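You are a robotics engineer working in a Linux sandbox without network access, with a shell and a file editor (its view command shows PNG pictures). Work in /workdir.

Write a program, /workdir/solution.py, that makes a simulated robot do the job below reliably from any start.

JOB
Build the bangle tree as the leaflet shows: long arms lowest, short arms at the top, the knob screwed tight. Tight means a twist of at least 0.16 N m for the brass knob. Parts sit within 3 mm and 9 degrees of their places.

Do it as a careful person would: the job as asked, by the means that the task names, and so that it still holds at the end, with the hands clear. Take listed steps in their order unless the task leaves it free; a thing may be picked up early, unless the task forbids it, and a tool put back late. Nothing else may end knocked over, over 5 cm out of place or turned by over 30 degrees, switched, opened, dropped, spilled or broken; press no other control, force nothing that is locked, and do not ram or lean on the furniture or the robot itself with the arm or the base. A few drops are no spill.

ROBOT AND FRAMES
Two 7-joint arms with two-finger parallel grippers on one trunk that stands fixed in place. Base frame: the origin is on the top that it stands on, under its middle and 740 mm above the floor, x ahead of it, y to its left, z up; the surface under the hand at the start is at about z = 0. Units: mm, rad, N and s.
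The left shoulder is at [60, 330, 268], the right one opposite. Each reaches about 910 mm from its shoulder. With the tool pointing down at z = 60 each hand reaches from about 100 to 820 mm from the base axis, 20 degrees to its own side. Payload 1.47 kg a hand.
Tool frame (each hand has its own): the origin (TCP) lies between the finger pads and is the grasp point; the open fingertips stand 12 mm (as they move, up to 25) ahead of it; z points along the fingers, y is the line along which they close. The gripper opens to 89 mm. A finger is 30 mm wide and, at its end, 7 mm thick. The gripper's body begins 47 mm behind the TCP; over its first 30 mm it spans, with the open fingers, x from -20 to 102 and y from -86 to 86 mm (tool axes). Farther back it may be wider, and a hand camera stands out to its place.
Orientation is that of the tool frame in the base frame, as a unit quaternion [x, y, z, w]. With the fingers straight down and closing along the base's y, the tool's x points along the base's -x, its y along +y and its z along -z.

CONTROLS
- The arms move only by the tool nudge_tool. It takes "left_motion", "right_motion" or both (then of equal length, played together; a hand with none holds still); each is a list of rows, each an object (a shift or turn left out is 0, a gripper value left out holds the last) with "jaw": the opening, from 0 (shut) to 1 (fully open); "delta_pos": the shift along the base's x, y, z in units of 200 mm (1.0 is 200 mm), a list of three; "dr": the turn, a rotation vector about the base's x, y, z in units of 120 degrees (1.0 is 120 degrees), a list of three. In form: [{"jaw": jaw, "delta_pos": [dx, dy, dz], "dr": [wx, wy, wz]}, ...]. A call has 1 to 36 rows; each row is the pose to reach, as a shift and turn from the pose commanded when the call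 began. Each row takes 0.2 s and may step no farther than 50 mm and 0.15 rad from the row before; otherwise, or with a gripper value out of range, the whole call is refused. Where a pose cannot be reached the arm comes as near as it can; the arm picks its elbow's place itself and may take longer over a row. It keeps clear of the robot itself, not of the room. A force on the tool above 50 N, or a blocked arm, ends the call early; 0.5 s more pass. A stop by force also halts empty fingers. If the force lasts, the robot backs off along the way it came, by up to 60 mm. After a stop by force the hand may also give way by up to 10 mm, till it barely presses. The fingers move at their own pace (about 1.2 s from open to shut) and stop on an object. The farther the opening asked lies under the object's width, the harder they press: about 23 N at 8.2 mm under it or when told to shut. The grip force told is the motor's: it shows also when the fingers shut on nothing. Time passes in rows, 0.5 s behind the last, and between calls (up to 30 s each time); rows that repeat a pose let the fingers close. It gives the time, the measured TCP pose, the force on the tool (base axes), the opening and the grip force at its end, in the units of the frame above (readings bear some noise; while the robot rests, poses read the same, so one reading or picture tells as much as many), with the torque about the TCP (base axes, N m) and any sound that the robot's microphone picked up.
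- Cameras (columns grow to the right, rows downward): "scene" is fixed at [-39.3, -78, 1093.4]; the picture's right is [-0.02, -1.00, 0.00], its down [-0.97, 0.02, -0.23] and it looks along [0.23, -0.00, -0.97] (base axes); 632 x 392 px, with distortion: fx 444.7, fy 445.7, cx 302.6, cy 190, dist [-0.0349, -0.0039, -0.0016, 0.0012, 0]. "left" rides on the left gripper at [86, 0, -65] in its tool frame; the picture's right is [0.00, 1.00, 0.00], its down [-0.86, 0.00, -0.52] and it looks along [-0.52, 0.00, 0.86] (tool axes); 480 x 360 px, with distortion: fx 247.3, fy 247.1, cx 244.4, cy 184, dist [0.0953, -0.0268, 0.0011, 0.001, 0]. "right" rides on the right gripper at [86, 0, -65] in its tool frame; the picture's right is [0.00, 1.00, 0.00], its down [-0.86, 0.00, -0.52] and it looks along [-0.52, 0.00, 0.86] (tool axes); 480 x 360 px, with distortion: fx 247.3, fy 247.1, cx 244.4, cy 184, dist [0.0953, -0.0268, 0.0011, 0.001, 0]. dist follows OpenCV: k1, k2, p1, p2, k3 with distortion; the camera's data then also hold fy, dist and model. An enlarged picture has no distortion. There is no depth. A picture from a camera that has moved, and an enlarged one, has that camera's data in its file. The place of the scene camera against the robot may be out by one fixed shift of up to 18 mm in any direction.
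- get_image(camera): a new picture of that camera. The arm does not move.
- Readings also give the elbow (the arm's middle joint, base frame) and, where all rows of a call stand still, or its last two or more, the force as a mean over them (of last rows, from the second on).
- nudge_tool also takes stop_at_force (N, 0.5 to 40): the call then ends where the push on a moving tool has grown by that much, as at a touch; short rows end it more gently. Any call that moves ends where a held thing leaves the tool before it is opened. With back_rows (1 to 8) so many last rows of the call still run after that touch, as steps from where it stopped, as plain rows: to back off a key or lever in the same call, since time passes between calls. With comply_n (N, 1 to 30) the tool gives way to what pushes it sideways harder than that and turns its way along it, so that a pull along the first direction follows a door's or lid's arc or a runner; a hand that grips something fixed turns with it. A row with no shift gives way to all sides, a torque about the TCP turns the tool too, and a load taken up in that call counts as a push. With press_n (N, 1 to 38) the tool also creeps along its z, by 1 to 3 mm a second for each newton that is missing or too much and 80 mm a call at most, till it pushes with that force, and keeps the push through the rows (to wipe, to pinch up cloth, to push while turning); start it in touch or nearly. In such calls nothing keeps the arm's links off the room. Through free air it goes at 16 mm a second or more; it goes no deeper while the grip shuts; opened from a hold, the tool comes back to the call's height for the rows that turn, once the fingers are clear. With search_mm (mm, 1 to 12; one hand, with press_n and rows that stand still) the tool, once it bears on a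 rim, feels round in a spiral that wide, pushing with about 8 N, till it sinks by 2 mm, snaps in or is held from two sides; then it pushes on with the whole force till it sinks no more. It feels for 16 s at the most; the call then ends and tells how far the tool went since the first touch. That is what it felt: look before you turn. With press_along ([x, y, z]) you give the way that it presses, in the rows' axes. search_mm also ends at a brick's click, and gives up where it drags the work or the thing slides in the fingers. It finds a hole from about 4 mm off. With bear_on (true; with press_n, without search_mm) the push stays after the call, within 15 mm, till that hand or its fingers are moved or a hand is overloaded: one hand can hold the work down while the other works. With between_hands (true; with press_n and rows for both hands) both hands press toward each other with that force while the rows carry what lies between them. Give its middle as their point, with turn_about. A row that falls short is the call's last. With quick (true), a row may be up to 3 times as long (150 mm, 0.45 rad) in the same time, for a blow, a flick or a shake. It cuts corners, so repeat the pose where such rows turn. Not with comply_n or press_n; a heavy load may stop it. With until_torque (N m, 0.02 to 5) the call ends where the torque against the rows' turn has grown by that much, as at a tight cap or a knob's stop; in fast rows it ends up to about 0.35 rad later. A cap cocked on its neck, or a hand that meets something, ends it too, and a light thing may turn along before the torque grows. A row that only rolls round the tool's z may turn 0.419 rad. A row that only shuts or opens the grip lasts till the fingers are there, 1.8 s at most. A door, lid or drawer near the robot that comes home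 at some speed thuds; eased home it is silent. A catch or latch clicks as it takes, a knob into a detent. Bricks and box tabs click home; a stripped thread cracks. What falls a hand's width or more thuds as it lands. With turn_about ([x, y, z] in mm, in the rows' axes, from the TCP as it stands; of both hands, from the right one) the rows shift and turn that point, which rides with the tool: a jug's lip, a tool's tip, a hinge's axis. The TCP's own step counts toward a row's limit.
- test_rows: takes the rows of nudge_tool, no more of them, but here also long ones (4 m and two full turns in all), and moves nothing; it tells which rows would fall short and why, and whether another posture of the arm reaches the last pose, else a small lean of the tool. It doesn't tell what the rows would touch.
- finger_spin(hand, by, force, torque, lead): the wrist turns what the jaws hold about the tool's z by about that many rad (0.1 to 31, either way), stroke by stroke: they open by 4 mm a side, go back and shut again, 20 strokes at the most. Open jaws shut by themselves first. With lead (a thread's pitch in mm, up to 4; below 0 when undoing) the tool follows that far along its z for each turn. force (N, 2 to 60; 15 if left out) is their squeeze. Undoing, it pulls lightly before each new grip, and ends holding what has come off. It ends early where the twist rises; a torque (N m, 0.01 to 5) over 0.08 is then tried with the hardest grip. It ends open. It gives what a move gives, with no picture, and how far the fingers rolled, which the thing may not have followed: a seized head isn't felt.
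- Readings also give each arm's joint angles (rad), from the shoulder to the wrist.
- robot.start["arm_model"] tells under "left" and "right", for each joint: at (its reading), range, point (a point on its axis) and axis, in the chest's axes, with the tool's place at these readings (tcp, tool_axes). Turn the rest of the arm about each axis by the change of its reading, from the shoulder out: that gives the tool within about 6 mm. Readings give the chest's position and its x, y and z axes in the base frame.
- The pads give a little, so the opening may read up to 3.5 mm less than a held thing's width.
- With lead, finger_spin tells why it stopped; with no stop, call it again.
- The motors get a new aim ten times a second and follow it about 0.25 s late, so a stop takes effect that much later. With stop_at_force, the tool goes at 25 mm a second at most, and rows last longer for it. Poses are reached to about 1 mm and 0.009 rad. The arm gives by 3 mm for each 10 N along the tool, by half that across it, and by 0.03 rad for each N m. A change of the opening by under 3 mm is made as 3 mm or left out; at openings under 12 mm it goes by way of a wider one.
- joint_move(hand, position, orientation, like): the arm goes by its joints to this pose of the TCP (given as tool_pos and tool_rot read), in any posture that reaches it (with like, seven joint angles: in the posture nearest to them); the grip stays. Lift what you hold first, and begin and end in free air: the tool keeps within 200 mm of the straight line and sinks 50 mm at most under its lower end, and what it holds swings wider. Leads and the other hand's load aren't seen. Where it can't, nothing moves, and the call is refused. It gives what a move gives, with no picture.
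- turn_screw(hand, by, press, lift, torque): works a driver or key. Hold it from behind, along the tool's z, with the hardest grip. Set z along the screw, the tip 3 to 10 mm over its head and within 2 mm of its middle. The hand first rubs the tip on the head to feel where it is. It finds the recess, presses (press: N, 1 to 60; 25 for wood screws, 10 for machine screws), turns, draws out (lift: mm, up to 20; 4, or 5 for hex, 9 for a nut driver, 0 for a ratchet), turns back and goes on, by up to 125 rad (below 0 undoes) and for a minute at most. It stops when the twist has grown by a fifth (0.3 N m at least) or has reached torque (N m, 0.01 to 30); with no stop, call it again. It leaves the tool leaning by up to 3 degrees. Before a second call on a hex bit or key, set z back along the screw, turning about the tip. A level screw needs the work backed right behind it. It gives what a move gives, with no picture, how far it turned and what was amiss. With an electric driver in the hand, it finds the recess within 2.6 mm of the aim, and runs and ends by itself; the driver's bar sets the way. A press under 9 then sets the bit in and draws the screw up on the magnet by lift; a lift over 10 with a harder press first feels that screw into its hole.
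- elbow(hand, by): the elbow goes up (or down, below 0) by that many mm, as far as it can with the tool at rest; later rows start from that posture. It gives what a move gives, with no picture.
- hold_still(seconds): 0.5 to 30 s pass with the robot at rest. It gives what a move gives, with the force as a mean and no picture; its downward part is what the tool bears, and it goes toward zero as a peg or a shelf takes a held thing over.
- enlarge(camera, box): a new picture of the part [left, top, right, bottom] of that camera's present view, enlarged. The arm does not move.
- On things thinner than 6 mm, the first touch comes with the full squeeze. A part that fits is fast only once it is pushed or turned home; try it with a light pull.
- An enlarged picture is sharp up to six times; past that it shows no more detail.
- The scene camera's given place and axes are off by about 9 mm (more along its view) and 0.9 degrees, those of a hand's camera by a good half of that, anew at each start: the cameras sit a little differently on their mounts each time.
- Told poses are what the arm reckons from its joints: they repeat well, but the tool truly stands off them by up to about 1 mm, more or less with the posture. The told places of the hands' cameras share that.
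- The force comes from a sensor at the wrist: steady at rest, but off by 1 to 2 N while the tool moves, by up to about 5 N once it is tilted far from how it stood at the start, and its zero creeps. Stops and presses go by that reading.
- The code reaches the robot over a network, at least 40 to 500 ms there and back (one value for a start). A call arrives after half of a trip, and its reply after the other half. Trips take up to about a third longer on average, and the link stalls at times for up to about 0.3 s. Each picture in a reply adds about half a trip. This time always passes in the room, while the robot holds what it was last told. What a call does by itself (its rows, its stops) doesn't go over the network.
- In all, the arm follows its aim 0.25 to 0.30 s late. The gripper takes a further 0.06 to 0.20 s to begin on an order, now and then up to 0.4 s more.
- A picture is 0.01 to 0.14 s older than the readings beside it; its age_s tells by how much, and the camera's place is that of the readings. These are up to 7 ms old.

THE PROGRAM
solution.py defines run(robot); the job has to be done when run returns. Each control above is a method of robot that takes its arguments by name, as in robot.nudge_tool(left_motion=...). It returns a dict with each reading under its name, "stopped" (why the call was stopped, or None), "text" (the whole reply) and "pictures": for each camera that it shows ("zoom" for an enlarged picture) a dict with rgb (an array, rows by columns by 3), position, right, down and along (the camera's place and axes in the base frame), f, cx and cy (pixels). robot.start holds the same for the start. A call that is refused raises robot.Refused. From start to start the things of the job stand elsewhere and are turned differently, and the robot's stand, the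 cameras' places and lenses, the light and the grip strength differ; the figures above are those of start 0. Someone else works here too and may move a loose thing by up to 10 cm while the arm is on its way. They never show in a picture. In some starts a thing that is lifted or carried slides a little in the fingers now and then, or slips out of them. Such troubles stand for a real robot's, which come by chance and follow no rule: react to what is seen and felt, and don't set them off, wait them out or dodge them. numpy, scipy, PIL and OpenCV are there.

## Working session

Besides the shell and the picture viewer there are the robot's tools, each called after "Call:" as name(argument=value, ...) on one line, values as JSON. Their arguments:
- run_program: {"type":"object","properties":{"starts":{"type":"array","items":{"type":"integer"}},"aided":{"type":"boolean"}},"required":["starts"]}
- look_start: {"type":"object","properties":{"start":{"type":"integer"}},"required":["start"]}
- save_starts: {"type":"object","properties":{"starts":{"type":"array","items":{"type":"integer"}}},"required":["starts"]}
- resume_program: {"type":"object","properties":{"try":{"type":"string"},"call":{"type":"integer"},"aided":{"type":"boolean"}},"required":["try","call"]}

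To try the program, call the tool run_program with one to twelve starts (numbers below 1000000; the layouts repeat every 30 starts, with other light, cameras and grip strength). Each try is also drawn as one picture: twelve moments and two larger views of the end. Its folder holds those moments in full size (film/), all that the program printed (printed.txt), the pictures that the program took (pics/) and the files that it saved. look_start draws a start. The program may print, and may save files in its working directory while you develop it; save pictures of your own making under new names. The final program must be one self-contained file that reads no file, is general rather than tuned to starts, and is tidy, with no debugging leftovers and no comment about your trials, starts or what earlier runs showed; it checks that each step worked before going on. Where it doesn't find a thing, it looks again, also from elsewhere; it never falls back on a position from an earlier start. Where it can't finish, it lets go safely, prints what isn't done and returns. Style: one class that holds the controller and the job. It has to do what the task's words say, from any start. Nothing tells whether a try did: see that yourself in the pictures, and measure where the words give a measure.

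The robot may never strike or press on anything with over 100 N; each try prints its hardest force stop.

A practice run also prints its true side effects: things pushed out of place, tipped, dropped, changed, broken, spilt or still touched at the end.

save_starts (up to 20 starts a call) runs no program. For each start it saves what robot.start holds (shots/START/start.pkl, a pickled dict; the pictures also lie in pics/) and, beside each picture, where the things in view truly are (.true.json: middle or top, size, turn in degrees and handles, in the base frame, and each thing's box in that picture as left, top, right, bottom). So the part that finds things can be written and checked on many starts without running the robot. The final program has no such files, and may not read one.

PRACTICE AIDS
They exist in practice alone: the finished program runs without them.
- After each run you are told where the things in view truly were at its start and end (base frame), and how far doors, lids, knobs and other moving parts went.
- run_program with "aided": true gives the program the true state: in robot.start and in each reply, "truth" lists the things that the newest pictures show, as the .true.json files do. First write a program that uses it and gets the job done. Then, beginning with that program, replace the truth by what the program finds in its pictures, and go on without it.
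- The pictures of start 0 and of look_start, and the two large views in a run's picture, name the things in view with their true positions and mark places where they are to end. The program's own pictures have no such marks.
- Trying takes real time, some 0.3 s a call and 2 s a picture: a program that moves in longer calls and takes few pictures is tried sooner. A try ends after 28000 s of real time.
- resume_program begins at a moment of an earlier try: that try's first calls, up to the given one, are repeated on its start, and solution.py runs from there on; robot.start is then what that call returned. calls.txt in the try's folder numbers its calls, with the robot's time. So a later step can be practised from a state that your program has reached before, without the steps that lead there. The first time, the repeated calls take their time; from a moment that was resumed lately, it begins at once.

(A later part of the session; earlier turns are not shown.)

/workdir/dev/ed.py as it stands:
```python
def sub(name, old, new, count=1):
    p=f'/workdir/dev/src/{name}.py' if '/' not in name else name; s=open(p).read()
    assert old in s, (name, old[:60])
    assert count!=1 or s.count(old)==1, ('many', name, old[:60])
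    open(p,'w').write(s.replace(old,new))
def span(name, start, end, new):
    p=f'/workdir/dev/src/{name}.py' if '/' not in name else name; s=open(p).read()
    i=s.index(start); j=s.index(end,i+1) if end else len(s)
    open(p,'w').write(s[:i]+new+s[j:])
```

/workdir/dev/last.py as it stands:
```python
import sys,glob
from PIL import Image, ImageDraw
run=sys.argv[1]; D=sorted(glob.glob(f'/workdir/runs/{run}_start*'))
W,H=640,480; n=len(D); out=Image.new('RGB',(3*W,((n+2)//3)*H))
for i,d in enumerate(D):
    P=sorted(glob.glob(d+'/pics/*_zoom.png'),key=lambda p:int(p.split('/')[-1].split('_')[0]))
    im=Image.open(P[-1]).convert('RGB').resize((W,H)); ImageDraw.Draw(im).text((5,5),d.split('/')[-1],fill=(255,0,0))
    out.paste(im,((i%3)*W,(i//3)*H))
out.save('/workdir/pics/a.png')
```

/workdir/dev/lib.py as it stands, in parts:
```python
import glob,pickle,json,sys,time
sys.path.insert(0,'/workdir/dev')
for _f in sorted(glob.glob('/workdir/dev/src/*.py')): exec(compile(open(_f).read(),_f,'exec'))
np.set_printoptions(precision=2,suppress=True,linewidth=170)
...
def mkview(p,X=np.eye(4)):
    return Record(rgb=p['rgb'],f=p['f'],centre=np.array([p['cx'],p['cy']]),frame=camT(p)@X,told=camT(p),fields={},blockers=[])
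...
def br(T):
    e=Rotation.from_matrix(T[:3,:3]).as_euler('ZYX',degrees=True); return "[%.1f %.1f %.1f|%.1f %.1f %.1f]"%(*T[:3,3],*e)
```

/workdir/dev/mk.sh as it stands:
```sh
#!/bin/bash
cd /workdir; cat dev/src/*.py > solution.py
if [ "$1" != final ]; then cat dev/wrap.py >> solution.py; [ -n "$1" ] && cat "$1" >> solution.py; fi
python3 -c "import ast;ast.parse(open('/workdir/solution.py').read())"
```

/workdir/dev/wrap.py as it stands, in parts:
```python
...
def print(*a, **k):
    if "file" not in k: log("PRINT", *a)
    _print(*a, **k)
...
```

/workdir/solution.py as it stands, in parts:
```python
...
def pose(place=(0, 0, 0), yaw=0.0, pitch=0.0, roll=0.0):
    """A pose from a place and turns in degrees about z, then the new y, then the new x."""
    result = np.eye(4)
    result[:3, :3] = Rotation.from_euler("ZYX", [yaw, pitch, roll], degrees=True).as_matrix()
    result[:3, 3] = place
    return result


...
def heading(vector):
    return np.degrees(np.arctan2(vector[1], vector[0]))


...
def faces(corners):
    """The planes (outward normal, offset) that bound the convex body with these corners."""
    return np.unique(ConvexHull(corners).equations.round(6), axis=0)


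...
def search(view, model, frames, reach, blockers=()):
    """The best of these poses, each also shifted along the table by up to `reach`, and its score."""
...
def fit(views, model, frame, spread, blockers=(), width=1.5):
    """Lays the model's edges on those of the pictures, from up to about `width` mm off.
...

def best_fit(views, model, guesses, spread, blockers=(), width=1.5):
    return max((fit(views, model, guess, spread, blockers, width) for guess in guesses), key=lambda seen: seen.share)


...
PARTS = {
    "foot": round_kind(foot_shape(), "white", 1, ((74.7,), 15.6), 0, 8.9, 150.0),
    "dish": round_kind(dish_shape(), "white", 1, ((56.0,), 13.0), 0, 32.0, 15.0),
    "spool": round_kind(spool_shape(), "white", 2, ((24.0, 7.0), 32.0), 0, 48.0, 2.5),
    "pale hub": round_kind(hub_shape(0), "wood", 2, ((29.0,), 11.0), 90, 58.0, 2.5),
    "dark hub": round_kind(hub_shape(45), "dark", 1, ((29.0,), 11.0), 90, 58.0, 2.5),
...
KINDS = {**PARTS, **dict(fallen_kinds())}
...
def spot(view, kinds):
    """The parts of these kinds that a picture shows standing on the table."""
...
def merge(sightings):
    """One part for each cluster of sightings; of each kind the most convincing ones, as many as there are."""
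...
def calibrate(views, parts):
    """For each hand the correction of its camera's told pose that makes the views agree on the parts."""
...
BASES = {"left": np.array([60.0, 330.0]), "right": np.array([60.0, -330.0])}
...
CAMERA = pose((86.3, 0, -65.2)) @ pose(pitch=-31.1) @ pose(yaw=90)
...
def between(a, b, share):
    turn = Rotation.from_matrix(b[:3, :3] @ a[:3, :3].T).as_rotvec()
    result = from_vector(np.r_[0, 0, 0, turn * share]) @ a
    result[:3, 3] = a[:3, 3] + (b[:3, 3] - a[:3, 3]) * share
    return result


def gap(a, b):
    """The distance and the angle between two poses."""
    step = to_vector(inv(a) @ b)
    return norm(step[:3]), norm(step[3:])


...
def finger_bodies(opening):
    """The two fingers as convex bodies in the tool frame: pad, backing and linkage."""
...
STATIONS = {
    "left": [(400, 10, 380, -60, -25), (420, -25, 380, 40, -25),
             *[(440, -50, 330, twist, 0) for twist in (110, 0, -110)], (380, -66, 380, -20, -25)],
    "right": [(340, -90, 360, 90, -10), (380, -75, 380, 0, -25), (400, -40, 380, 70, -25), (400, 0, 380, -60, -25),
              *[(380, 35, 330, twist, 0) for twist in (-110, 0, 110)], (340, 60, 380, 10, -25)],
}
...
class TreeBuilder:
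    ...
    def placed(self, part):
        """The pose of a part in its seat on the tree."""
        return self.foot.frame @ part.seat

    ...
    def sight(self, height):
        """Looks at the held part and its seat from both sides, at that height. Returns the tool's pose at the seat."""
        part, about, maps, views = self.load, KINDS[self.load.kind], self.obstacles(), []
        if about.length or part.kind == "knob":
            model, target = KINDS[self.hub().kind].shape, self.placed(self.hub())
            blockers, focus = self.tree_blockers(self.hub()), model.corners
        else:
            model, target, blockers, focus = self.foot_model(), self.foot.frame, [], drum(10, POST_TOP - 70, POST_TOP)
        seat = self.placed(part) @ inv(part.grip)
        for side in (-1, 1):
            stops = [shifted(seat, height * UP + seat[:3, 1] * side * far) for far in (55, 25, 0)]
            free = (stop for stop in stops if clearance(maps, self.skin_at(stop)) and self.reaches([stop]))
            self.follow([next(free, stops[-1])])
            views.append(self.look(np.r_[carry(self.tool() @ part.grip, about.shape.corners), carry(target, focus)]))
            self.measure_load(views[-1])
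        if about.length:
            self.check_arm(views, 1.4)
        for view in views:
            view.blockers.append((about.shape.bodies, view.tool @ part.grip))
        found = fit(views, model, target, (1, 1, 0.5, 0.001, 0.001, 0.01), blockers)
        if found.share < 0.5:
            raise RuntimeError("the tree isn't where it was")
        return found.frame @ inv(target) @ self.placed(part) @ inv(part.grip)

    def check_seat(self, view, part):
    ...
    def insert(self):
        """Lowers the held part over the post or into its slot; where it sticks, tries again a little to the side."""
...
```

```bash
cd /workdir; sed -n 612,626p solution.py; grep -n "found.share < 0.5" dev/src/*.py; python3 - <<'E'
import sys; sys.path.insert(0,'/workdir/dev')
from ed import *
import glob
name=[f for f in glob.glob('/workdir/dev/src/*.py') if 'found.share < 0.5' in open(f).read()][0]
s=open(name).read()
old='''        found = fit(views, model, target, (1, 1, 0.5, 0.001, 0.001, 0.01), blockers)
        if found.share < 0.5:
            raise RuntimeError("the tree isn't where it was")
        return found.frame @ inv(target) @ self.placed(part) @ inv(part.grip)
'''
new='''        found = fit_pair(views, model, target, (1, 1, 0.5, 0.001, 0.001, 0.01), blockers)
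        if found.share < 0.5:
            raise RuntimeError("the tree isn't where it was")
        return found.frame @ inv(target) @ self.placed(part) @ inv(part.grip)
'''
assert s.count(old)==1; open(name,'w').write(s.replace(old,new))
name=[f for f in glob.glob('/workdir/dev/src/*.py') if 'def best_fit' in open(f).read()][0]
s=open(name).read()
old='''    return max((fit(views, model, guess, spread, blockers, width) for guess in guesses), key=lambda seen: seen.share)
'''
new=old+'''

def fit_pair(views, model, frame, spread, blockers):
    """Fits the model to two pictures at once or, where they disagree a little, to each, and takes the mean."""
    both = fit(views, model, frame, spread, blockers)
    if both.share < 0.6:
        first, second = (fit([view], model, frame, spread, blockers, 2) for view in views)
        share = min(first.share, second.share)
        if share > max(both.share + 0.1, 0.6) and gap(first.frame, second.frame)[0] < 3:
            return Record(frame=between(first.frame, second.frame, 0.5), share=share)
    return both
'''
assert s.count(old)==1; open(name,'w').write(s.replace(old,new))
E
cat > dev/t_54b.py <<'E'
from lib import *
run='/workdir/runs/039_start54'
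def load(n,X=np.eye(4)):
    p=json.load(open(f'{run}/pics/{n:03d}_zoom.json')); p['rgb']=cv2.imread(f'{run}/pics/{n:03d}_zoom.png')[:,:,::-1].copy(); v=mkview(p,X)
    v.tool=v.told@inv(CAMERA); v.blockers=[([faces(b) for b in finger_bodies(14 if n<100 else 8)],v.tool)]; return v
print([l for l in open(run+'/calls.txt').read().split('\n')[:75] if 'enlarge' in l])
n_left=sum(1 for _ in STATIONS['left']); N=[12,20,25,32,39,46,58,65,72,82][:n_left+len(STATIONS['right'])]
views=[load(n) for n in N]
for i,v in enumerate(views): v.hand='left' if i<n_left else 'right'
parts=merge([s for v in views for s in spot(v,PARTS)]); M={h:np.eye(4) for h in BASES}
for _ in range(3):
    for h,c in calibrate(views,parts).items():
        M[h]=M[h]@c
        for v in views: v.frame=v.frame@c if v.hand==h else v.frame
print({h:br(m) for h,m in M.items()})
rng=np.random.default_rng(0)
for pair,kind,z,yaw in (((355,360),'pale hub',56,1),((412,417),'pale hub',56,1),((470,475),'pale hub',56,1),((542,548),'pale hub',56,1),((615,620),'pale hub',56,1),((688,693),'pale hub',56,1),((838,843),'dark hub',110,46),((894,899),'dark hub',110,46),((963,968),'dark hub',110,46)):
    m=KINDS[kind].shape; V=[load(n,M['right']) for n in pair]; F=[]
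    for v in V:
        G=[search(v,m,[pose((311,-531,z+h),yaw+t) for t in range(-8,9,2)],8)[0] for h in (-3,0,3)]
        F.append(best_fit([v],m,G,(5,5,5,.01,.01,.05)))
    print(pair,' '.join('%.2f %s'%(f.share,br(f.frame)) for f in F))
    for off in ((0,0,0),(1,-1,0),(-1,0.5,0),(3,0,0),(0,6,0),(12,5,0)):
        T=pose(np.array((311,-530.7,z))+off,heading(F[0].frame[:,0]))
        a=fit(V,m,T,(1,1,0.5,0.001,0.001,0.01)); b=fit_pair(V,m,T,(1,1,0.5,0.001,0.001,0.01),())
        print('    ',off,'old %.2f'%a.share,br(a.frame),' new %.2f'%b.share,br(b.frame) if b.share!=a.share else '')
E
cd dev; python3 t_54b.py
```

```text
def between(a, b, share):
    turn = Rotation.from_matrix(b[:3, :3] @ a[:3, :3].T).as_rotvec()
    result = from_vector(np.r_[0, 0, 0, turn * share]) @ a
    result[:3, 3] = a[:3, 3] + (b[:3, 3] - a[:3, 3]) * share
    return result


def gap(a, b):
    """The distance and the angle between two poses."""
    step = to_vector(inv(a) @ b)
    return norm(step[:3]), norm(step[3:])


dev/src/g_job.py:603:        if found.share < 0.5:
['10 14.7 s enlarge', '17 21.6 s enlarge', '21 26.1 s enlarge', '27 32.8 s enlarge', '33 39.6 s enlarge', '39 45.5 s enlarge', '49 58.6 s enlarge', '55 64.5 s enlarge', '61 71.2 s enlarge', '69 80.6 s enlarge', '73 84.9 s enlarge']
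{'left': '[0.1 0.9 4.4|0.4 -0.1 0.1]', 'right': '[-2.1 -7.0 5.2|0.1 0.1 -0.1]'}
(355, 360) 0.81 [313.1 -528.5 57.7|6.4 0.1 0.1] 0.84 [313.0 -528.7 57.3|6.3 0.1 0.1]
     (0, 0, 0) old 0.81 [313.0 -528.6 57.5|6.4 0.0 0.0]  new 0.81 
     (1, -1, 0) old 0.80 [313.0 -528.6 57.5|6.4 0.0 0.0]  new 0.80 
     (-1, 0.5, 0) old 0.81 [313.0 -528.6 57.5|6.4 0.0 0.0]  new 0.81 
     (3, 0, 0) old 0.80 [313.0 -528.6 57.5|6.4 0.0 0.0]  new 0.80 
     (0, 6, 0) old 0.80 [313.0 -528.6 57.5|6.4 0.0 0.0]  new 0.80 
     (12, 5, 0) old 0.10 [321.8 -527.6 56.4|6.2 0.0 -0.0]  new 0.10 
(412, 417) 0.84 [312.2 -530.8 57.1|6.1 0.1 0.3] 0.76 [312.1 -530.7 57.5|6.1 0.2 0.4]
     (0, 0, 0) old 0.79 [312.4 -530.7 57.4|6.1 0.0 0.1]  new 0.79 
     (1, -1, 0) old 0.79 [312.4 -530.7 57.4|6.1 0.0 0.1]  new 0.79 
     (-1, 0.5, 0) old 0.79 [312.4 -530.7 57.4|6.1 0.1 0.1]  new 0.79 
     (3, 0, 0) old 0.79 [312.4 -530.7 57.4|6.1 0.0 0.1]  new 0.79 
     (0, 6, 0) old 0.12 [309.8 -525.5 56.0|6.2 -0.0 0.0]  new 0.12 
     (12, 5, 0) old 0.10 [321.8 -525.3 55.3|5.8 0.0 -0.0]  new 0.10 
(470, 475) 0.84 [313.1 -533.4 57.5|5.7 0.6 0.0] 0.76 [313.8 -532.5 57.2|6.0 0.4 0.1]
     (0, 0, 0) old 0.53 [313.6 -533.6 56.7|6.0 0.2 -0.1]  new 0.77 [313.6 -532.9 57.3|5.9 0.2 0.0]
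     (1, -1, 0) old 0.56 [313.6 -533.7 56.9|5.9 0.1 0.0]  new 0.77 [313.6 -532.9 57.3|5.9 0.2 0.0]
     (-1, 0.5, 0) old 0.16 [310.7 -529.6 56.7|4.8 0.0 -0.0]  new 0.77 [313.6 -532.9 57.3|5.9 0.2 0.0]
     (3, 0, 0) old 0.54 [313.6 -533.7 56.8|6.0 0.1 -0.0]  new 0.77 [313.6 -532.9 57.3|5.9 0.2 0.0]
     (0, 6, 0) old 0.13 [311.5 -526.7 55.6|7.3 0.0 0.0]  new 0.13 
     (12, 5, 0) old 0.13 [323.0 -527.6 55.0|5.3 0.0 0.0]  new 0.13 
(542, 548) 0.76 [314.6 -529.7 56.7|5.8 0.2 0.1] 0.76 [313.6 -530.6 55.9|5.7 0.4 0.0]
     (0, 0, 0) old 0.43 [313.1 -530.3 56.5|6.1 0.0 0.0]  new 0.76 [314.2 -530.1 56.3|5.7 0.1 0.0]
     (1, -1, 0) old 0.43 [313.0 -530.3 56.5|6.1 -0.0 0.0]  new 0.76 [314.2 -530.1 56.3|5.7 0.1 0.0]
     (-1, 0.5, 0) old 0.46 [313.1 -530.3 56.4|6.0 0.1 0.0]  new 0.76 [314.2 -530.1 56.3|5.7 0.1 0.0]
     (3, 0, 0) old 0.41 [312.9 -530.2 56.9|6.1 -0.1 -0.0]  new 0.76 [314.3 -530.1 56.3|5.7 0.1 0.0]
     (0, 6, 0) old 0.15 [311.5 -524.6 56.0|6.9 0.0 -0.0]  new 0.15 
     (12, 5, 0) old 0.16 [321.8 -526.1 56.1|5.2 -0.0 -0.0]  new 0.16 
(615, 620) 0.76 [314.8 -530.1 57.6|5.8 0.2 0.0] 0.77 [313.5 -530.9 56.9|5.7 0.4 -0.0]
     (0, 0, 0) old 0.47 [313.5 -530.9 56.9|5.7 0.2 -0.0]  new 0.47 
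     (1, -1, 0) old 0.47 [313.5 -530.9 56.9|5.6 0.2 -0.0]  new 0.77 [314.3 -530.5 57.2|5.7 0.1 -0.0]
     (-1, 0.5, 0) old 0.38 [312.2 -530.5 57.4|5.8 0.3 0.0]  new 0.38 
     (3, 0, 0) old 0.41 [313.3 -530.7 57.2|6.0 0.0 -0.0]  new 0.76 [314.3 -530.5 57.2|5.7 0.1 -0.0]
     (0, 6, 0) old 0.15 [311.8 -525.0 56.1|5.7 -0.0 0.0]  new 0.15 
     (12, 5, 0) old 0.26 [320.2 -527.2 55.4|6.2 -0.2 0.1]  new 0.26 
(688, 693) 0.78 [314.6 -530.1 57.0|5.8 0.2 0.0] 0.75 [313.8 -531.2 56.8|5.7 0.4 -0.1]
     (0, 0, 0) old 0.54 [313.2 -530.8 57.6|5.9 0.1 -0.1]  new 0.76 [314.3 -530.6 56.9|5.7 0.1 -0.0]
     (1, -1, 0) old 0.54 [313.3 -530.8 57.6|5.9 0.1 -0.1]  new 0.76 [314.3 -530.6 56.9|5.7 0.1 -0.0]
     (-1, 0.5, 0) old 0.19 [310.3 -529.7 56.0|6.4 -0.0 -0.0]  new 0.19 
     (3, 0, 0) old 0.54 [313.3 -530.8 57.6|5.9 0.1 -0.1]  new 0.76 [314.4 -530.6 56.9|5.8 0.1 -0.0]
     (0, 6, 0) old 0.16 [310.3 -524.5 56.6|6.7 0.0 -0.0]  new 0.16 
     (12, 5, 0) old 0.17 [321.0 -526.0 56.8|6.9 -0.0 0.0]  new 0.17 
(838, 843) 0.84 [311.4 -529.8 111.6|50.9 -0.0 0.2] 0.83 [311.4 -529.8 111.3|51.0 0.1 0.1]
     (0, 0, 0) old 0.82 [311.5 -529.9 111.5|51.0 0.0 0.1]  new 0.82 
     (1, -1, 0) old 0.82 [311.5 -529.9 111.5|51.0 0.0 0.1]  new 0.82 
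     (-1, 0.5, 0) old 0.81 [311.5 -529.9 111.5|51.0 0.0 0.1]  new 0.81 
     (3, 0, 0) old 0.82 [311.5 -529.9 111.5|51.0 0.0 0.1]  new 0.82 
     (0, 6, 0) old 0.39 [310.6 -527.7 109.9|50.5 -0.1 0.1]  new 0.39 
     (12, 5, 0) old 0.13 [322.7 -524.4 109.1|50.7 -0.0 0.0]  new 0.13 
(894, 899) 0.76 [312.5 -533.1 112.0|51.0 0.3 0.2] 0.74 [312.5 -532.3 111.5|51.4 0.3 0.3]
     (0, 0, 0) old 0.42 [312.2 -532.5 111.3|51.5 0.2 0.1]  new 0.74 [312.7 -532.6 111.8|51.3 0.1 0.1]
     (1, -1, 0) old 0.35 [313.2 -532.1 112.2|51.0 -0.1 0.1]  new 0.74 [312.7 -532.6 111.8|51.2 0.1 0.1]
     (-1, 0.5, 0) old 0.36 [311.2 -532.9 110.7|51.5 0.2 0.2]  new 0.36 
     (3, 0, 0) old 0.45 [313.2 -532.0 112.0|50.9 0.1 0.1]  new 0.74 [312.7 -532.6 111.8|51.2 0.1 0.1]
     (0, 6, 0) old 0.12 [310.5 -525.9 109.9|51.2 0.0 0.0]  new 0.12 
     (12, 5, 0) old 0.11 [322.6 -525.5 109.6|50.8 -0.0 -0.0]  new 0.11 
(963, 968) 0.78 [313.8 -528.9 111.6|51.0 0.1 0.4] 0.80 [313.5 -529.5 111.4|50.9 0.3 0.4]
     (0, 0, 0) old 0.16 [311.5 -530.4 110.7|51.4 -0.0 0.0]  new 0.78 [313.8 -529.2 111.5|50.9 0.1 0.2]
     (1, -1, 0) old 0.56 [313.6 -529.4 111.6|51.0 0.0 0.1]  new 0.78 [313.8 -529.2 111.5|50.9 0.1 0.2]
     (-1, 0.5, 0) old 0.19 [310.9 -530.6 110.2|51.7 -0.0 0.0]  new 0.19 
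     (3, 0, 0) old 0.62 [313.7 -529.3 111.7|51.0 0.0 0.0]  new 0.62 
     (0, 6, 0) old 0.15 [311.2 -525.8 110.7|50.2 0.0 0.0]  new 0.15 
     (12, 5, 0) old 0.18 [324.2 -524.5 108.6|49.8 0.0 0.0]  new 0.18 
```

```bash
cd /workdir; sed -n 255,273p solution.py; python3 - <<'E'
import glob
name=[f for f in glob.glob('/workdir/dev/src/*.py') if 'def best_fit' in open(f).read()][0]
s=open(name).read()
old='''        first, second = (fit([view], model, frame, spread, blockers, 2) for view in views)
'''
new='''        guesses = [search(view, model, [frame], 5, blockers)[0] for view in views]
        first, second = (best_fit([view], model, [guess, frame], spread, blockers) for view, guess in zip(views, guesses))
'''
new='''        first, second = (best_fit([view], model, [frame, search(view, model, [frame], 5, blockers)[0]], spread, blockers)
                         for view in views)
'''
new='''        guesses = [frame] + [search(view, model, [frame], 5, blockers)[0] for view in views]
        first, second = (best_fit([view], model, guesses, spread, blockers) for view in views)
'''
assert s.count(old)==1; open(name,'w').write(s.replace(old,new))
E
cd dev; python3 t_54b.py
```

```text
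def search(view, model, frames, reach, blockers=()):
    """The best of these poses, each also shifted along the table by up to `reach`, and its score."""
    pixel = max(project(view, frames[0][:3, 3])[1], 60) / view.f
    step = max(pixel, reach / 12)
    field, grain = edge_field(view, max(0.8, round(0.7 * step / pixel)))
    field = field[..., :2] / (field[..., 2:] + 2 * grain)
    ticks = np.arange(-int(reach / step), int(reach / step) + 1) * step
    shifts = np.array(list(product(ticks, ticks, [0.0])))
    best = (frames[0], -1.0)
    for frame in frames:
        points, normals = visible_edges(view, model, frame, blockers)
        if len(points) > 10:
            every = len(points) // 150 + 1
            seen = lookup(field, project(view, points[::every] + shifts[:, None])[0])
            scores = np.einsum("spc,pc->s", seen, doubled(normals[::every])) / (seen.shape[1] + 5)
            if scores.max() > best[1]:
                best = (shifted(frame, shifts[scores.argmax()]), scores.max())
    return best

['10 14.7 s enlarge', '17 21.6 s enlarge', '21 26.1 s enlarge', '27 32.8 s enlarge', '33 39.6 s enlarge', '39 45.5 s enlarge', '49 58.6 s enlarge', '55 64.5 s enlarge', '61 71.2 s enlarge', '69 80.6 s enlarge', '73 84.9 s enlarge']
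{'left': '[0.1 0.9 4.4|0.4 -0.1 0.1]', 'right': '[-2.1 -7.0 5.2|0.1 0.1 -0.1]'}
(355, 360) 0.81 [313.1 -528.5 57.7|6.4 0.1 0.1] 0.84 [313.0 -528.7 57.3|6.3 0.1 0.1]
     (0, 0, 0) old 0.81 [313.0 -528.6 57.5|6.4 0.0 0.0]  new 0.81 
     (1, -1, 0) old 0.80 [313.0 -528.6 57.5|6.4 0.0 0.0]  new 0.80 
     (-1, 0.5, 0) old 0.81 [313.0 -528.6 57.5|6.4 0.0 0.0]  new 0.81 
     (3, 0, 0) old 0.80 [313.0 -528.6 57.5|6.4 0.0 0.0]  new 0.80 
     (0, 6, 0) old 0.80 [313.0 -528.6 57.5|6.4 0.0 0.0]  new 0.80 
     (12, 5, 0) old 0.10 [321.8 -527.6 56.4|6.2 0.0 -0.0]  new 0.10 
(412, 417) 0.84 [312.2 -530.8 57.1|6.1 0.1 0.3] 0.76 [312.1 -530.7 57.5|6.1 0.2 0.4]
     (0, 0, 0) old 0.79 [312.4 -530.7 57.4|6.1 0.0 0.1]  new 0.79 
     (1, -1, 0) old 0.79 [312.4 -530.7 57.4|6.1 0.0 0.1]  new 0.79 
     (-1, 0.5, 0) old 0.79 [312.4 -530.7 57.4|6.1 0.1 0.1]  new 0.79 
     (3, 0, 0) old 0.79 [312.4 -530.7 57.4|6.1 0.0 0.1]  new 0.79 
     (0, 6, 0) old 0.12 [309.8 -525.5 56.0|6.2 -0.0 0.0]  new 0.77 [312.2 -530.9 57.3|6.2 0.1 0.1]
     (12, 5, 0) old 0.10 [321.8 -525.3 55.3|5.8 0.0 -0.0]  new 0.10 
(470, 475) 0.84 [313.1 -533.4 57.5|5.7 0.6 0.0] 0.76 [313.8 -532.5 57.2|6.0 0.4 0.1]
     (0, 0, 0) old 0.53 [313.6 -533.6 56.7|6.0 0.2 -0.1]  new 0.77 [313.6 -533.0 57.2|5.9 0.2 0.0]
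     (1, -1, 0) old 0.56 [313.6 -533.7 56.9|5.9 0.1 0.0]  new 0.77 [313.6 -533.0 57.2|5.9 0.2 0.0]
     (-1, 0.5, 0) old 0.16 [310.7 -529.6 56.7|4.8 0.0 -0.0]  new 0.77 [313.6 -533.0 57.3|5.9 0.2 0.0]
     (3, 0, 0) old 0.54 [313.6 -533.7 56.8|6.0 0.1 -0.0]  new 0.77 [313.6 -533.0 57.3|5.9 0.2 0.0]
     (0, 6, 0) old 0.13 [311.5 -526.7 55.6|7.3 0.0 0.0]  new 0.13 
     (12, 5, 0) old 0.13 [323.0 -527.6 55.0|5.3 0.0 0.0]  new 0.13 
(542, 548) 0.76 [314.6 -529.7 56.7|5.8 0.2 0.1] 0.76 [313.6 -530.6 55.9|5.7 0.4 0.0]
     (0, 0, 0) old 0.43 [313.1 -530.3 56.5|6.1 0.0 0.0]  new 0.76 [314.3 -530.1 56.3|5.8 0.1 0.0]
     (1, -1, 0) old 0.43 [313.0 -530.3 56.5|6.1 -0.0 0.0]  new 0.76 [314.3 -530.1 56.3|5.8 0.1 0.0]
     (-1, 0.5, 0) old 0.46 [313.1 -530.3 56.4|6.0 0.1 0.0]  new 0.76 [314.2 -530.1 56.3|5.8 0.1 0.0]
     (3, 0, 0) old 0.41 [312.9 -530.2 56.9|6.1 -0.1 -0.0]  new 0.76 [314.3 -530.1 56.3|5.8 0.1 0.0]
     (0, 6, 0) old 0.15 [311.5 -524.6 56.0|6.9 0.0 -0.0]  new 0.76 [314.3 -530.1 56.3|5.8 0.1 0.0]
     (12, 5, 0) old 0.16 [321.8 -526.1 56.1|5.2 -0.0 -0.0]  new 0.76 [314.3 -530.1 56.2|5.8 0.1 0.0]
(615, 620) 0.76 [314.8 -530.1 57.6|5.8 0.2 0.0] 0.77 [313.5 -530.9 56.9|5.7 0.4 -0.0]
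     (0, 0, 0) old 0.47 [313.5 -530.9 56.9|5.7 0.2 -0.0]  new 0.77 [314.3 -530.5 57.2|5.7 0.1 -0.0]
     (1, -1, 0) old 0.47 [313.5 -530.9 56.9|5.6 0.2 -0.0]  new 0.77 [314.3 -530.5 57.2|5.7 0.1 -0.0]
     (-1, 0.5, 0) old 0.38 [312.2 -530.5 57.4|5.8 0.3 0.0]  new 0.76 [314.3 -530.5 57.2|5.7 0.1 -0.0]
     (3, 0, 0) old 0.41 [313.3 -530.7 57.2|6.0 0.0 -0.0]  new 0.77 [314.4 -530.5 57.2|5.7 0.1 -0.0]
     (0, 6, 0) old 0.15 [311.8 -525.0 56.1|5.7 -0.0 0.0]  new 0.76 [314.4 -530.5 57.2|5.7 0.1 -0.0]
     (12, 5, 0) old 0.26 [320.2 -527.2 55.4|6.2 -0.2 0.1]  new 0.77 [314.4 -530.5 57.2|5.7 0.1 -0.0]
(688, 693) 0.78 [314.6 -530.1 57.0|5.8 0.2 0.0] 0.75 [313.8 -531.2 56.8|5.7 0.4 -0.1]
     (0, 0, 0) old 0.54 [313.2 -530.8 57.6|5.9 0.1 -0.1]  new 0.75 [314.4 -530.6 56.8|5.8 0.1 -0.0]
     (1, -1, 0) old 0.54 [313.3 -530.8 57.6|5.9 0.1 -0.1]  new 0.76 [314.4 -530.6 56.9|5.7 0.1 -0.0]
     (-1, 0.5, 0) old 0.19 [310.3 -529.7 56.0|6.4 -0.0 -0.0]  new 0.76 [314.4 -530.6 56.8|5.8 0.1 -0.0]
     (3, 0, 0) old 0.54 [313.3 -530.8 57.6|5.9 0.1 -0.1]  new 0.76 [314.4 -530.6 56.9|5.7 0.1 -0.0]
     (0, 6, 0) old 0.16 [310.3 -524.5 56.6|6.7 0.0 -0.0]  new 0.76 [314.4 -530.6 56.8|5.8 0.1 -0.0]
     (12, 5, 0) old 0.17 [321.0 -526.0 56.8|6.9 -0.0 0.0]  new 0.75 [314.5 -530.6 56.8|5.7 0.1 -0.0]
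(838, 843) 0.84 [311.4 -529.8 111.6|50.9 -0.0 0.2] 0.83 [311.4 -529.8 111.3|51.0 0.1 0.1]
     (0, 0, 0) old 0.82 [311.5 -529.9 111.5|51.0 0.0 0.1]  new 0.82 
     (1, -1, 0) old 0.82 [311.5 -529.9 111.5|51.0 0.0 0.1]  new 0.82 
     (-1, 0.5, 0) old 0.81 [311.5 -529.9 111.5|51.0 0.0 0.1]  new 0.81 
     (3, 0, 0) old 0.82 [311.5 -529.9 111.5|51.0 0.0 0.1]  new 0.82 
     (0, 6, 0) old 0.39 [310.6 -527.7 109.9|50.5 -0.1 0.1]  new 0.82 [311.4 -529.8 111.4|50.9 0.0 0.0]
     (12, 5, 0) old 0.13 [322.7 -524.4 109.1|50.7 -0.0 0.0]  new 0.13 
(894, 899) 0.76 [312.5 -533.1 112.0|51.0 0.3 0.2] 0.74 [312.5 -532.3 111.5|51.4 0.3 0.3]
     (0, 0, 0) old 0.42 [312.2 -532.5 111.3|51.5 0.2 0.1]  new 0.75 [312.7 -532.6 111.8|51.2 0.1 0.1]
     (1, -1, 0) old 0.35 [313.2 -532.1 112.2|51.0 -0.1 0.1]  new 0.74 [312.7 -532.6 111.8|51.2 0.1 0.1]
     (-1, 0.5, 0) old 0.36 [311.2 -532.9 110.7|51.5 0.2 0.2]  new 0.75 [312.7 -532.6 111.8|51.2 0.1 0.1]
     (3, 0, 0) old 0.45 [313.2 -532.0 112.0|50.9 0.1 0.1]  new 0.74 [312.7 -532.6 111.8|51.3 0.1 0.1]
     (0, 6, 0) old 0.12 [310.5 -525.9 109.9|51.2 0.0 0.0]  new 0.12 
     (12, 5, 0) old 0.11 [322.6 -525.5 109.6|50.8 -0.0 -0.0]  new 0.11 
(963, 968) 0.78 [313.8 -528.9 111.6|51.0 0.1 0.4] 0.80 [313.5 -529.5 111.4|50.9 0.3 0.4]
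     (0, 0, 0) old 0.16 [311.5 -530.4 110.7|51.4 -0.0 0.0]  new 0.78 [313.8 -529.2 111.5|50.9 0.1 0.2]
     (1, -1, 0) old 0.56 [313.6 -529.4 111.6|51.0 0.0 0.1]  new 0.78 [313.8 -529.2 111.5|50.9 0.1 0.2]
     (-1, 0.5, 0) old 0.19 [310.9 -530.6 110.2|51.7 -0.0 0.0]  new 0.78 [313.8 -529.2 111.5|50.9 0.1 0.2]
     (3, 0, 0) old 0.62 [313.7 -529.3 111.7|51.0 0.0 0.0]  new 0.62 
     (0, 6, 0) old 0.15 [311.2 -525.8 110.7|50.2 0.0 0.0]  new 0.78 [313.8 -529.2 111.5|50.9 0.1 0.2]
     (12, 5, 0) old 0.18 [324.2 -524.5 108.6|49.8 0.0 0.0]  new 0.78 [313.8 -529.2 111.5|50.9 0.1 0.2]
```

```bash
cd /workdir; cp -r dev/src dev/src_040; cp solution.py dev/solution_039.py; dev/mk.sh final; md5sum solution.py; diff dev/solution_039.py solution.py; awk 'length>120' solution.py | wc -l; python3 -c "import solution"
```

```text
364c63692f1397a19884fae205ee6eb6  solution.py
323a324,335
> def fit_pair(views, model, frame, spread, blockers):
>     """Fits the model to two pictures at once or, where they disagree a little, to each, and takes the mean."""
>     both = fit(views, model, frame, spread, blockers)
>     if both.share < 0.6:
>         guesses = [frame] + [search(view, model, [frame], 5, blockers)[0] for view in views]
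>         first, second = (best_fit([view], model, guesses, spread, blockers) for view in views)
>         share = min(first.share, second.share)
>         if share > max(both.share + 0.1, 0.6) and gap(first.frame, second.frame)[0] < 3:
>             return Record(frame=between(first.frame, second.frame, 0.5), share=share)
>     return both
> 
> 
1439c1451
<         found = fit(views, model, target, (1, 1, 0.5, 0.001, 0.001, 0.01), blockers)
---
>         found = fit_pair(views, model, target, (1, 1, 0.5, 0.001, 0.001, 0.01), blockers)
0
```

Call:
run_program(starts=[55,56,57,58,84,69])

```text
start 55: the program ran to its end; ended at 2209 s after 1778 calls; force stops 0; side effects: none; picture: runs/040_start55/film.png
truly, at the start (base frame, mm): marble foot middle [346.0, -111.0, 98.0], turned -95.0 degrees; pin dish middle [435.0, -267.0, 20.0], turned 87.0 degrees; pale hub middle [195.0, -545.0, 11.0], turned 28.0 degrees; long arm middle [474.0, -52.0, 14.0], turned 112.0 degrees; long arm middle [382.0, 62.0, 14.0], turned 175.0 degrees; long arm middle [332.0, 14.0, 14.0], turned -7.0 degrees; long arm middle [517.0, 97.0, 14.0], turned 10.0 degrees; spool middle [173.0, -210.0, 16.0], turned 102.0 degrees; dark hub middle [260.0, -256.0, 11.0], turned -68.0 degrees; medium arm middle [351.0, 205.0, 14.0], turned 34.0 degrees; medium arm middle [403.0, 264.0, 14.0], turned 177.0 degrees; medium arm middle [204.0, -112.0, 14.0], turned 116.0 degrees; medium arm middle [202.0, 46.0, 14.0], turned 126.0 degrees; spool middle [277.0, -401.0, 16.0], turned -119.0 degrees; pale hub middle [185.0, -436.0, 11.0], turned 114.0 degrees; short arm middle [382.0, 124.0, 14.0], turned -123.0 degrees
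truly, at the end (base frame, mm): marble foot middle [346.0, -111.0, 98.0], turned -96.0 degrees; pin dish middle [345.0, -111.0, 36.0], turned 83.0 degrees; pale hub middle [346.0, -111.0, 175.0], turned 83.0 degrees; long arm middle [409.0, -116.0, 73.0], turned -5.0 degrees; long arm middle [283.0, -105.0, 73.0], turned 175.0 degrees; long arm middle [352.0, -48.0, 73.0], turned 85.0 degrees; long arm middle [341.0, -174.0, 73.0], turned -95.0 degrees; spool middle [347.0, -111.0, 148.0], turned 22.0 degrees; dark hub middle [346.0, -111.0, 121.0], turned 40.0 degrees; medium arm middle [387.0, -76.0, 127.0], turned 40.0 degrees; medium arm middle [311.0, -70.0, 127.0], turned 130.0 degrees; medium arm middle [380.0, -152.0, 127.0], turned -50.0 degrees; medium arm middle [304.0, -145.0, 127.0], turned -140.0 degrees; spool middle [346.0, -111.0, 94.0], turned -104.0 degrees; pale hub middle [346.0, -111.0, 67.0], turned -95.0 degrees; short arm middle [303.0, -106.0, 181.0], turned 173.0 degrees
Setback: the long arm has shifted in the fingers
Setback: the medium arm has shifted in the fingers
Setback: the medium arm met something on the table
Setback: the medium arm has shifted in the fingers
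Setback: the right hand didn't get there: stopped in row 8 (right hand): the held thing left the tool; the commanded pose is now the measured one
Setback: the short arm has shifted in the fingers
Setback: the short arm has shifted in the fingers
The tree is built and its knob is tight.

start 56: the program ran to its end; ended at 1552 s after 1172 calls; force stops 0; side effects: none; picture: runs/040_start56/film.png
truly, at the start (base frame, mm): marble foot middle [363.0, -195.0, 98.0], turned -170.0 degrees; pin dish middle [434.0, -435.0, 20.0], turned 95.0 degrees; pale hub middle [314.0, -398.0, 11.0], turned -79.0 degrees; long arm middle [259.0, -76.0, 14.0], turned -3.0 degrees; long arm middle [419.0, -57.0, 14.0], turned 19.0 degrees; long arm middle [486.0, 20.0, 14.0], turned 20.0 degrees; long arm middle [336.0, 3.0, 14.0], turned -13.0 degrees; spool middle [98.0, -202.0, 16.0], turned -72.0 degrees; dark hub middle [169.0, -462.0, 11.0], turned 137.0 degrees; medium arm middle [379.0, 110.0, 14.0], turned -93.0 degrees; medium arm middle [200.0, 190.0, 14.0], turned 5.0 degrees; medium arm middle [129.0, -107.0, 14.0], turned 73.0 degrees; medium arm middle [192.0, -36.0, 14.0], turned 2.0 degrees; spool middle [537.0, -622.0, 16.0], turned 124.0 degrees; short arm middle [217.0, 4.0, 14.0], turned 2.0 degrees; short arm middle [303.0, 78.0, 14.0], turned -11.0 degrees
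truly, at the end (base frame, mm): marble foot middle [363.0, -195.0, 98.0], turned -171.0 degrees; pin dish middle [363.0, -195.0, 36.0], turned -165.0 degrees; pale hub middle [363.0, -195.0, 175.0], turned 10.0 degrees; long arm middle [353.0, -132.0, 73.0], turned 99.0 degrees; long arm middle [426.0, -184.0, 73.0], turned 9.0 degrees; long arm middle [301.0, -205.0, 73.0], turned -171.0 degrees; long arm middle [374.0, -257.0, 73.0], turned -80.0 degrees; spool middle [364.0, -195.0, 94.0], turned -164.0 degrees; dark hub middle [363.0, -195.0, 121.0], turned 143.0 degrees; medium arm middle [320.0, -163.0, 127.0], turned 143.0 degrees; medium arm middle [331.0, -238.0, 127.0], turned -126.0 degrees; medium arm middle [395.0, -152.0, 127.0], turned 53.0 degrees; medium arm middle [406.0, -227.0, 127.0], turned -36.0 degrees; spool middle [364.0, -194.0, 148.0], turned 133.0 degrees; pale hub middle [364.0, -195.0, 67.0], turned 100.0 degrees; short arm middle [407.0, -188.0, 181.0], turned 10.0 degrees
The tree is built and its knob is tight.

start 57: the program ran to its end; ended at 1968 s after 1426 calls; force stops 0; side effects: none; picture: runs/040_start57/film.png
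truly, at the start (base frame, mm): marble foot middle [361.0, -469.0, 98.0], turned -55.0 degrees; pin dish middle [440.0, -645.0, 20.0], turned 90.0 degrees; pale hub middle [288.0, -764.0, 11.0], turned 106.0 degrees; long arm middle [343.0, -308.0, 14.0], turned 39.0 degrees; long arm middle [440.0, -234.0, 14.0], turned -3.0 degrees; long arm middle [441.0, -191.0, 14.0], turned 1.0 degrees; long arm middle [425.0, -143.0, 14.0], turned 3.0 degrees; spool middle [166.0, -391.0, 16.0], turned -93.0 degrees; dark hub middle [161.0, -545.0, 11.0], turned 118.0 degrees; medium arm middle [402.0, -70.0, 14.0], turned 2.0 degrees; medium arm middle [319.0, -73.0, 14.0], turned -75.0 degrees; medium arm middle [215.0, -316.0, 14.0], turned -173.0 degrees; medium arm middle [326.0, -223.0, 14.0], turned -19.0 degrees; spool middle [17.0, -713.0, 16.0], turned 133.0 degrees; pale hub middle [576.0, -758.0, 11.0], turned 150.0 degrees; short arm middle [92.0, -237.0, 14.0], turned 3.0 degrees
truly, at the end (base frame, mm): marble foot middle [359.0, -468.0, 98.0], turned -56.0 degrees; pin dish middle [359.0, -467.0, 36.0], turned 146.0 degrees; pale hub middle [360.0, -468.0, 67.0], turned -56.0 degrees; long arm middle [412.0, -432.0, 73.0], turned 34.0 degrees; long arm middle [324.0, -415.0, 73.0], turned 124.0 degrees; long arm middle [307.0, -503.0, 73.0], turned -146.0 degrees; long arm middle [395.0, -520.0, 73.0], turned -56.0 degrees; spool middle [360.0, -469.0, 148.0], turned -77.0 degrees; dark hub middle [360.0, -468.0, 121.0], turned 169.0 degrees; medium arm middle [413.0, -478.0, 127.0], turned -11.0 degrees; medium arm middle [370.0, -415.0, 127.0], turned 79.0 degrees; medium arm middle [307.0, -458.0, 127.0], turned 169.0 degrees; medium arm middle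 [350.0, -521.0, 127.0], turned -101.0 degrees; spool middle [360.0, -468.0, 94.0], turned 139.0 degrees; pale hub middle [359.0, -468.0, 175.0], turned 125.0 degrees; short arm middle [396.0, -443.0, 181.0], turned 35.0 degrees
Setback: the right hand didn't get there: stopped in row 10 (right hand): the held thing left the tool; the commanded pose is now the measured one
Setback: the fingers missed the pale hub
Setback: the long arm has shifted in the fingers
Setback: the pale hub has shifted in the fingers
Setback: the right hand would fall short
The tree is built and its knob is tight.

start 58: the program ran to its end; ended at 1581 s after 1294 calls; force stops 0; side effects: none; picture: runs/040_start58/film.png
truly, at the start (base frame, mm): marble foot middle [276.0, -40.0, 98.0], turned -26.0 degrees; pin dish middle [330.0, -320.0, 20.0], turned 180.0 degrees; pale hub middle [91.0, -224.0, 11.0], turned -153.0 degrees; long arm middle [403.0, 115.0, 14.0], turned 0.0 degrees; long arm middle [371.0, 159.0, 14.0], turned -2.0 degrees; long arm middle [403.0, 206.0, 14.0], turned -1.0 degrees; long arm middle [433.0, 241.0, 14.0], turned -3.0 degrees; spool middle [449.0, 58.0, 16.0], turned 60.0 degrees; dark hub middle [434.0, -67.0, 11.0], turned -111.0 degrees; medium arm middle [320.0, 271.0, 14.0], turned 177.0 degrees; medium arm middle [547.0, 324.0, 14.0], turned 75.0 degrees; medium arm middle [284.0, 96.0, 14.0], turned 15.0 degrees; medium arm middle [178.0, 105.0, 14.0], turned 30.0 degrees; spool middle [544.0, -325.0, 16.0], turned 91.0 degrees; pale hub middle [297.0, -431.0, 11.0], turned 4.0 degrees; short arm middle [150.0, 170.0, 14.0], turned -9.0 degrees
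truly, at the end (base frame, mm): marble foot middle [276.0, -38.0, 98.0], turned -31.0 degrees; pin dish middle [276.0, -39.0, 36.0], turned -150.0 degrees; pale hub middle [276.0, -38.0, 175.0], turned 147.0 degrees; long arm middle [309.0, 16.0, 73.0], turned 59.0 degrees; long arm middle [330.0, -71.0, 73.0], turned -31.0 degrees; long arm middle [222.0, -5.0, 73.0], turned 149.0 degrees; long arm middle [243.0, -92.0, 73.0], turned -121.0 degrees; spool middle [275.0, -38.0, 94.0], turned 125.0 degrees; dark hub middle [275.0, -38.0, 121.0], turned 105.0 degrees; medium arm middle [223.0, -52.0, 127.0], turned -165.0 degrees; medium arm middle [290.0, -90.0, 127.0], turned -74.0 degrees; medium arm middle [261.0, 14.0, 127.0], turned 105.0 degrees; medium arm middle [327.0, -24.0, 127.0], turned 15.0 degrees; spool middle [276.0, -38.0, 148.0], turned 168.0 degrees; pale hub middle [276.0, -38.0, 67.0], turned 58.0 degrees; short arm middle [300.0, -1.0, 181.0], turned 57.0 degrees
Setback: the knob has left the fingers
The tree is built and its knob is tight.

start 84: the program ran to its end; ended at 1724 s after 1409 calls; force stops 0; side effects: none; picture: runs/040_start84/film.png
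truly, at the start (base frame, mm): marble foot middle [291.0, -510.0, 98.0], turned -178.0 degrees; pin dish middle [354.0, -761.0, 20.0], turned 90.0 degrees; pale hub middle [201.0, -695.0, 11.0], turned -97.0 degrees; long arm middle [399.0, -383.0, 14.0], turned -6.0 degrees; long arm middle [296.0, -239.0, 14.0], turned -6.0 degrees; long arm middle [431.0, -190.0, 14.0], turned 90.0 degrees; long arm middle [341.0, -197.0, 14.0], turned 7.0 degrees; spool middle [89.0, -686.0, 16.0], turned -66.0 degrees; dark hub middle [-5.0, -677.0, 11.0], turned -111.0 degrees; medium arm middle [344.0, -159.0, 14.0], turned 0.0 degrees; medium arm middle [291.0, -84.0, 14.0], turned 131.0 degrees; medium arm middle [247.0, -381.0, 14.0], turned -35.0 degrees; medium arm middle [304.0, -281.0, 14.0], turned 2.0 degrees; spool middle [280.0, -645.0, 16.0], turned -103.0 degrees; pale hub middle [62.0, -456.0, 11.0], turned 104.0 degrees; short arm middle [155.0, -219.0, 14.0], turned 35.0 degrees
truly, at the end (base frame, mm): marble foot middle [308.0, -531.0, 98.0], turned -179.0 degrees; pin dish middle [308.0, -531.0, 36.0], turned 127.0 degrees; pale hub middle [308.0, -531.0, 67.0], turned -89.0 degrees; long arm middle [309.0, -594.0, 73.0], turned -90.0 degrees; long arm middle [245.0, -532.0, 73.0], turned -180.0 degrees; long arm middle [308.0, -468.0, 73.0], turned 91.0 degrees; long arm middle [372.0, -530.0, 73.0], turned 1.0 degrees; spool middle [308.0, -531.0, 94.0], turned -63.0 degrees; dark hub middle [308.0, -531.0, 121.0], turned -43.0 degrees; medium arm middle [348.0, -568.0, 127.0], turned -43.0 degrees; medium arm middle [269.0, -495.0, 127.0], turned 137.0 degrees; medium arm middle [345.0, -492.0, 127.0], turned 47.0 degrees; medium arm middle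 [272.0, -571.0, 127.0], turned -133.0 degrees; spool middle [309.0, -531.0, 148.0], turned -112.0 degrees; pale hub middle [308.0, -531.0, 175.0], turned 180.0 degrees; short arm middle [264.0, -531.0, 181.0], turned 180.0 degrees
Setback: the medium arm has shifted in the fingers
Setback: the medium arm has shifted in the fingers
The tree is built and its knob is tight.

start 69: the program ran to its end; ended at 1719 s after 1400 calls; force stops 0; side effects: none; picture: runs/040_start69/film.png
truly, at the start (base frame, mm): marble foot middle [217.0, -345.0, 98.0], turned 15.0 degrees; pin dish middle [383.0, -537.0, 20.0], turned -132.0 degrees; pale hub middle [428.0, -343.0, 11.0], turned 177.0 degrees; long arm middle [397.0, -163.0, 14.0], turned -23.0 degrees; long arm middle [343.0, -263.0, 14.0], turned -87.0 degrees; long arm middle [357.0, -94.0, 14.0], turned 4.0 degrees; long arm middle [430.0, -45.0, 14.0], turned -2.0 degrees; spool middle [233.0, -498.0, 16.0], turned -78.0 degrees; dark hub middle [154.0, -510.0, 11.0], turned 105.0 degrees; medium arm middle [453.0, 18.0, 14.0], turned 15.0 degrees; medium arm middle [377.0, 41.0, 14.0], turned 75.0 degrees; medium arm middle [61.0, -256.0, 14.0], turned -178.0 degrees; medium arm middle [99.0, -214.0, 14.0], turned 3.0 degrees; spool middle [429.0, -671.0, 16.0], turned 7.0 degrees; pale hub middle [214.0, -660.0, 11.0], turned -111.0 degrees; short arm middle [169.0, -127.0, 14.0], turned 35.0 degrees
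truly, at the end (base frame, mm): marble foot middle [348.0, -164.0, 98.0], turned -18.0 degrees; pin dish middle [347.0, -164.0, 36.0], turned -28.0 degrees; pale hub middle [348.0, -164.0, 175.0], turned 163.0 degrees; long arm middle [287.0, -145.0, 73.0], turned 162.0 degrees; long arm middle [328.0, -224.0, 73.0], turned -108.0 degrees; long arm middle [407.0, -183.0, 73.0], turned -18.0 degrees; long arm middle [367.0, -104.0, 73.0], turned 72.0 degrees; spool middle [347.0, -164.0, 94.0], turned -70.0 degrees; dark hub middle [347.0, -163.0, 121.0], turned 117.0 degrees; medium arm middle [395.0, -139.0, 127.0], turned 27.0 degrees; medium arm middle [323.0, -116.0, 127.0], turned 117.0 degrees; medium arm middle [300.0, -188.0, 127.0], turned -153.0 degrees; medium arm middle [372.0, -211.0, 127.0], turned -63.0 degrees; spool middle [348.0, -164.0, 148.0], turned -143.0 degrees; pale hub middle [347.0, -164.0, 67.0], turned -18.0 degrees; short arm middle [390.0, -178.0, 181.0], turned -17.0 degrees
Setback: the long arm has shifted in the fingers
Setback: the right hand didn't get there: stopped in row 11 (right hand): the held thing left the tool; the commanded pose is now the measured one
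The tree is built and its knob is tight.
```

```bash
cd /workdir; python3 dev/last.py 040; for s in 55 56 57 58 84 69; do echo $s; grep -i spin runs/040_start$s/calls.txt | tr '\n' ';'; echo; done; cat dev/fv.py
```

```text
55
1763 2096.3 s finger_spin;1764 2158.7 s finger_spin;1765 2192.9 s finger_spin;
56
1157 1437.1 s finger_spin;1158 1501.0 s finger_spin;1159 1536.0 s finger_spin;
57
1408 1856.2 s finger_spin;1409 1920.0 s finger_spin;1410 1946.6 s finger_spin;
58
1192 1304.0 s finger_spin;1279 1467.7 s finger_spin;1280 1531.4 s finger_spin;1281 1565.7 s finger_spin;
84
1394 1619.2 s finger_spin;1395 1683.0 s finger_spin;1396 1708.2 s finger_spin;
69
1385 1607.0 s finger_spin;1386 1670.2 s finger_spin;1387 1704.2 s finger_spin;
import sys,cv2,numpy as np,glob,re
run=f'/workdir/runs/{int(sys.argv[1]):03d}_start{sys.argv[2]}'; t0,t1=map(float,sys.argv[3:5]); cols=int(sys.argv[5]) if len(sys.argv)>5 else 6
T={int(l.split()[0]):float(l.split()[1]) for l in open(run+'/calls.txt') if l.strip()}
ims=[]
for f in sorted(glob.glob(run+'/pics/*_zoom.png'),key=lambda f:int(f.split('/')[-1].split('_')[0])):
    n=int(f.split('/')[-1].split('_')[0])
    if t0<=T.get(n,-1)<=t1:
        w=1440//cols; im=cv2.resize(cv2.imread(f),(w,w*3//4),interpolation=cv2.INTER_AREA); cv2.putText(im,f'{n} t{T[n]:.0f}',(3,14),0,.45,(0,255,255),1,cv2.LINE_AA); ims.append(im)
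while len(ims)%cols: ims.append(np.zeros_like(ims[0]))
cv2.imwrite('/workdir/pics/a.png',np.vstack([np.hstack(ims[i:i+cols]) for i in range(0,len(ims),cols)])); print(len(ims))
```

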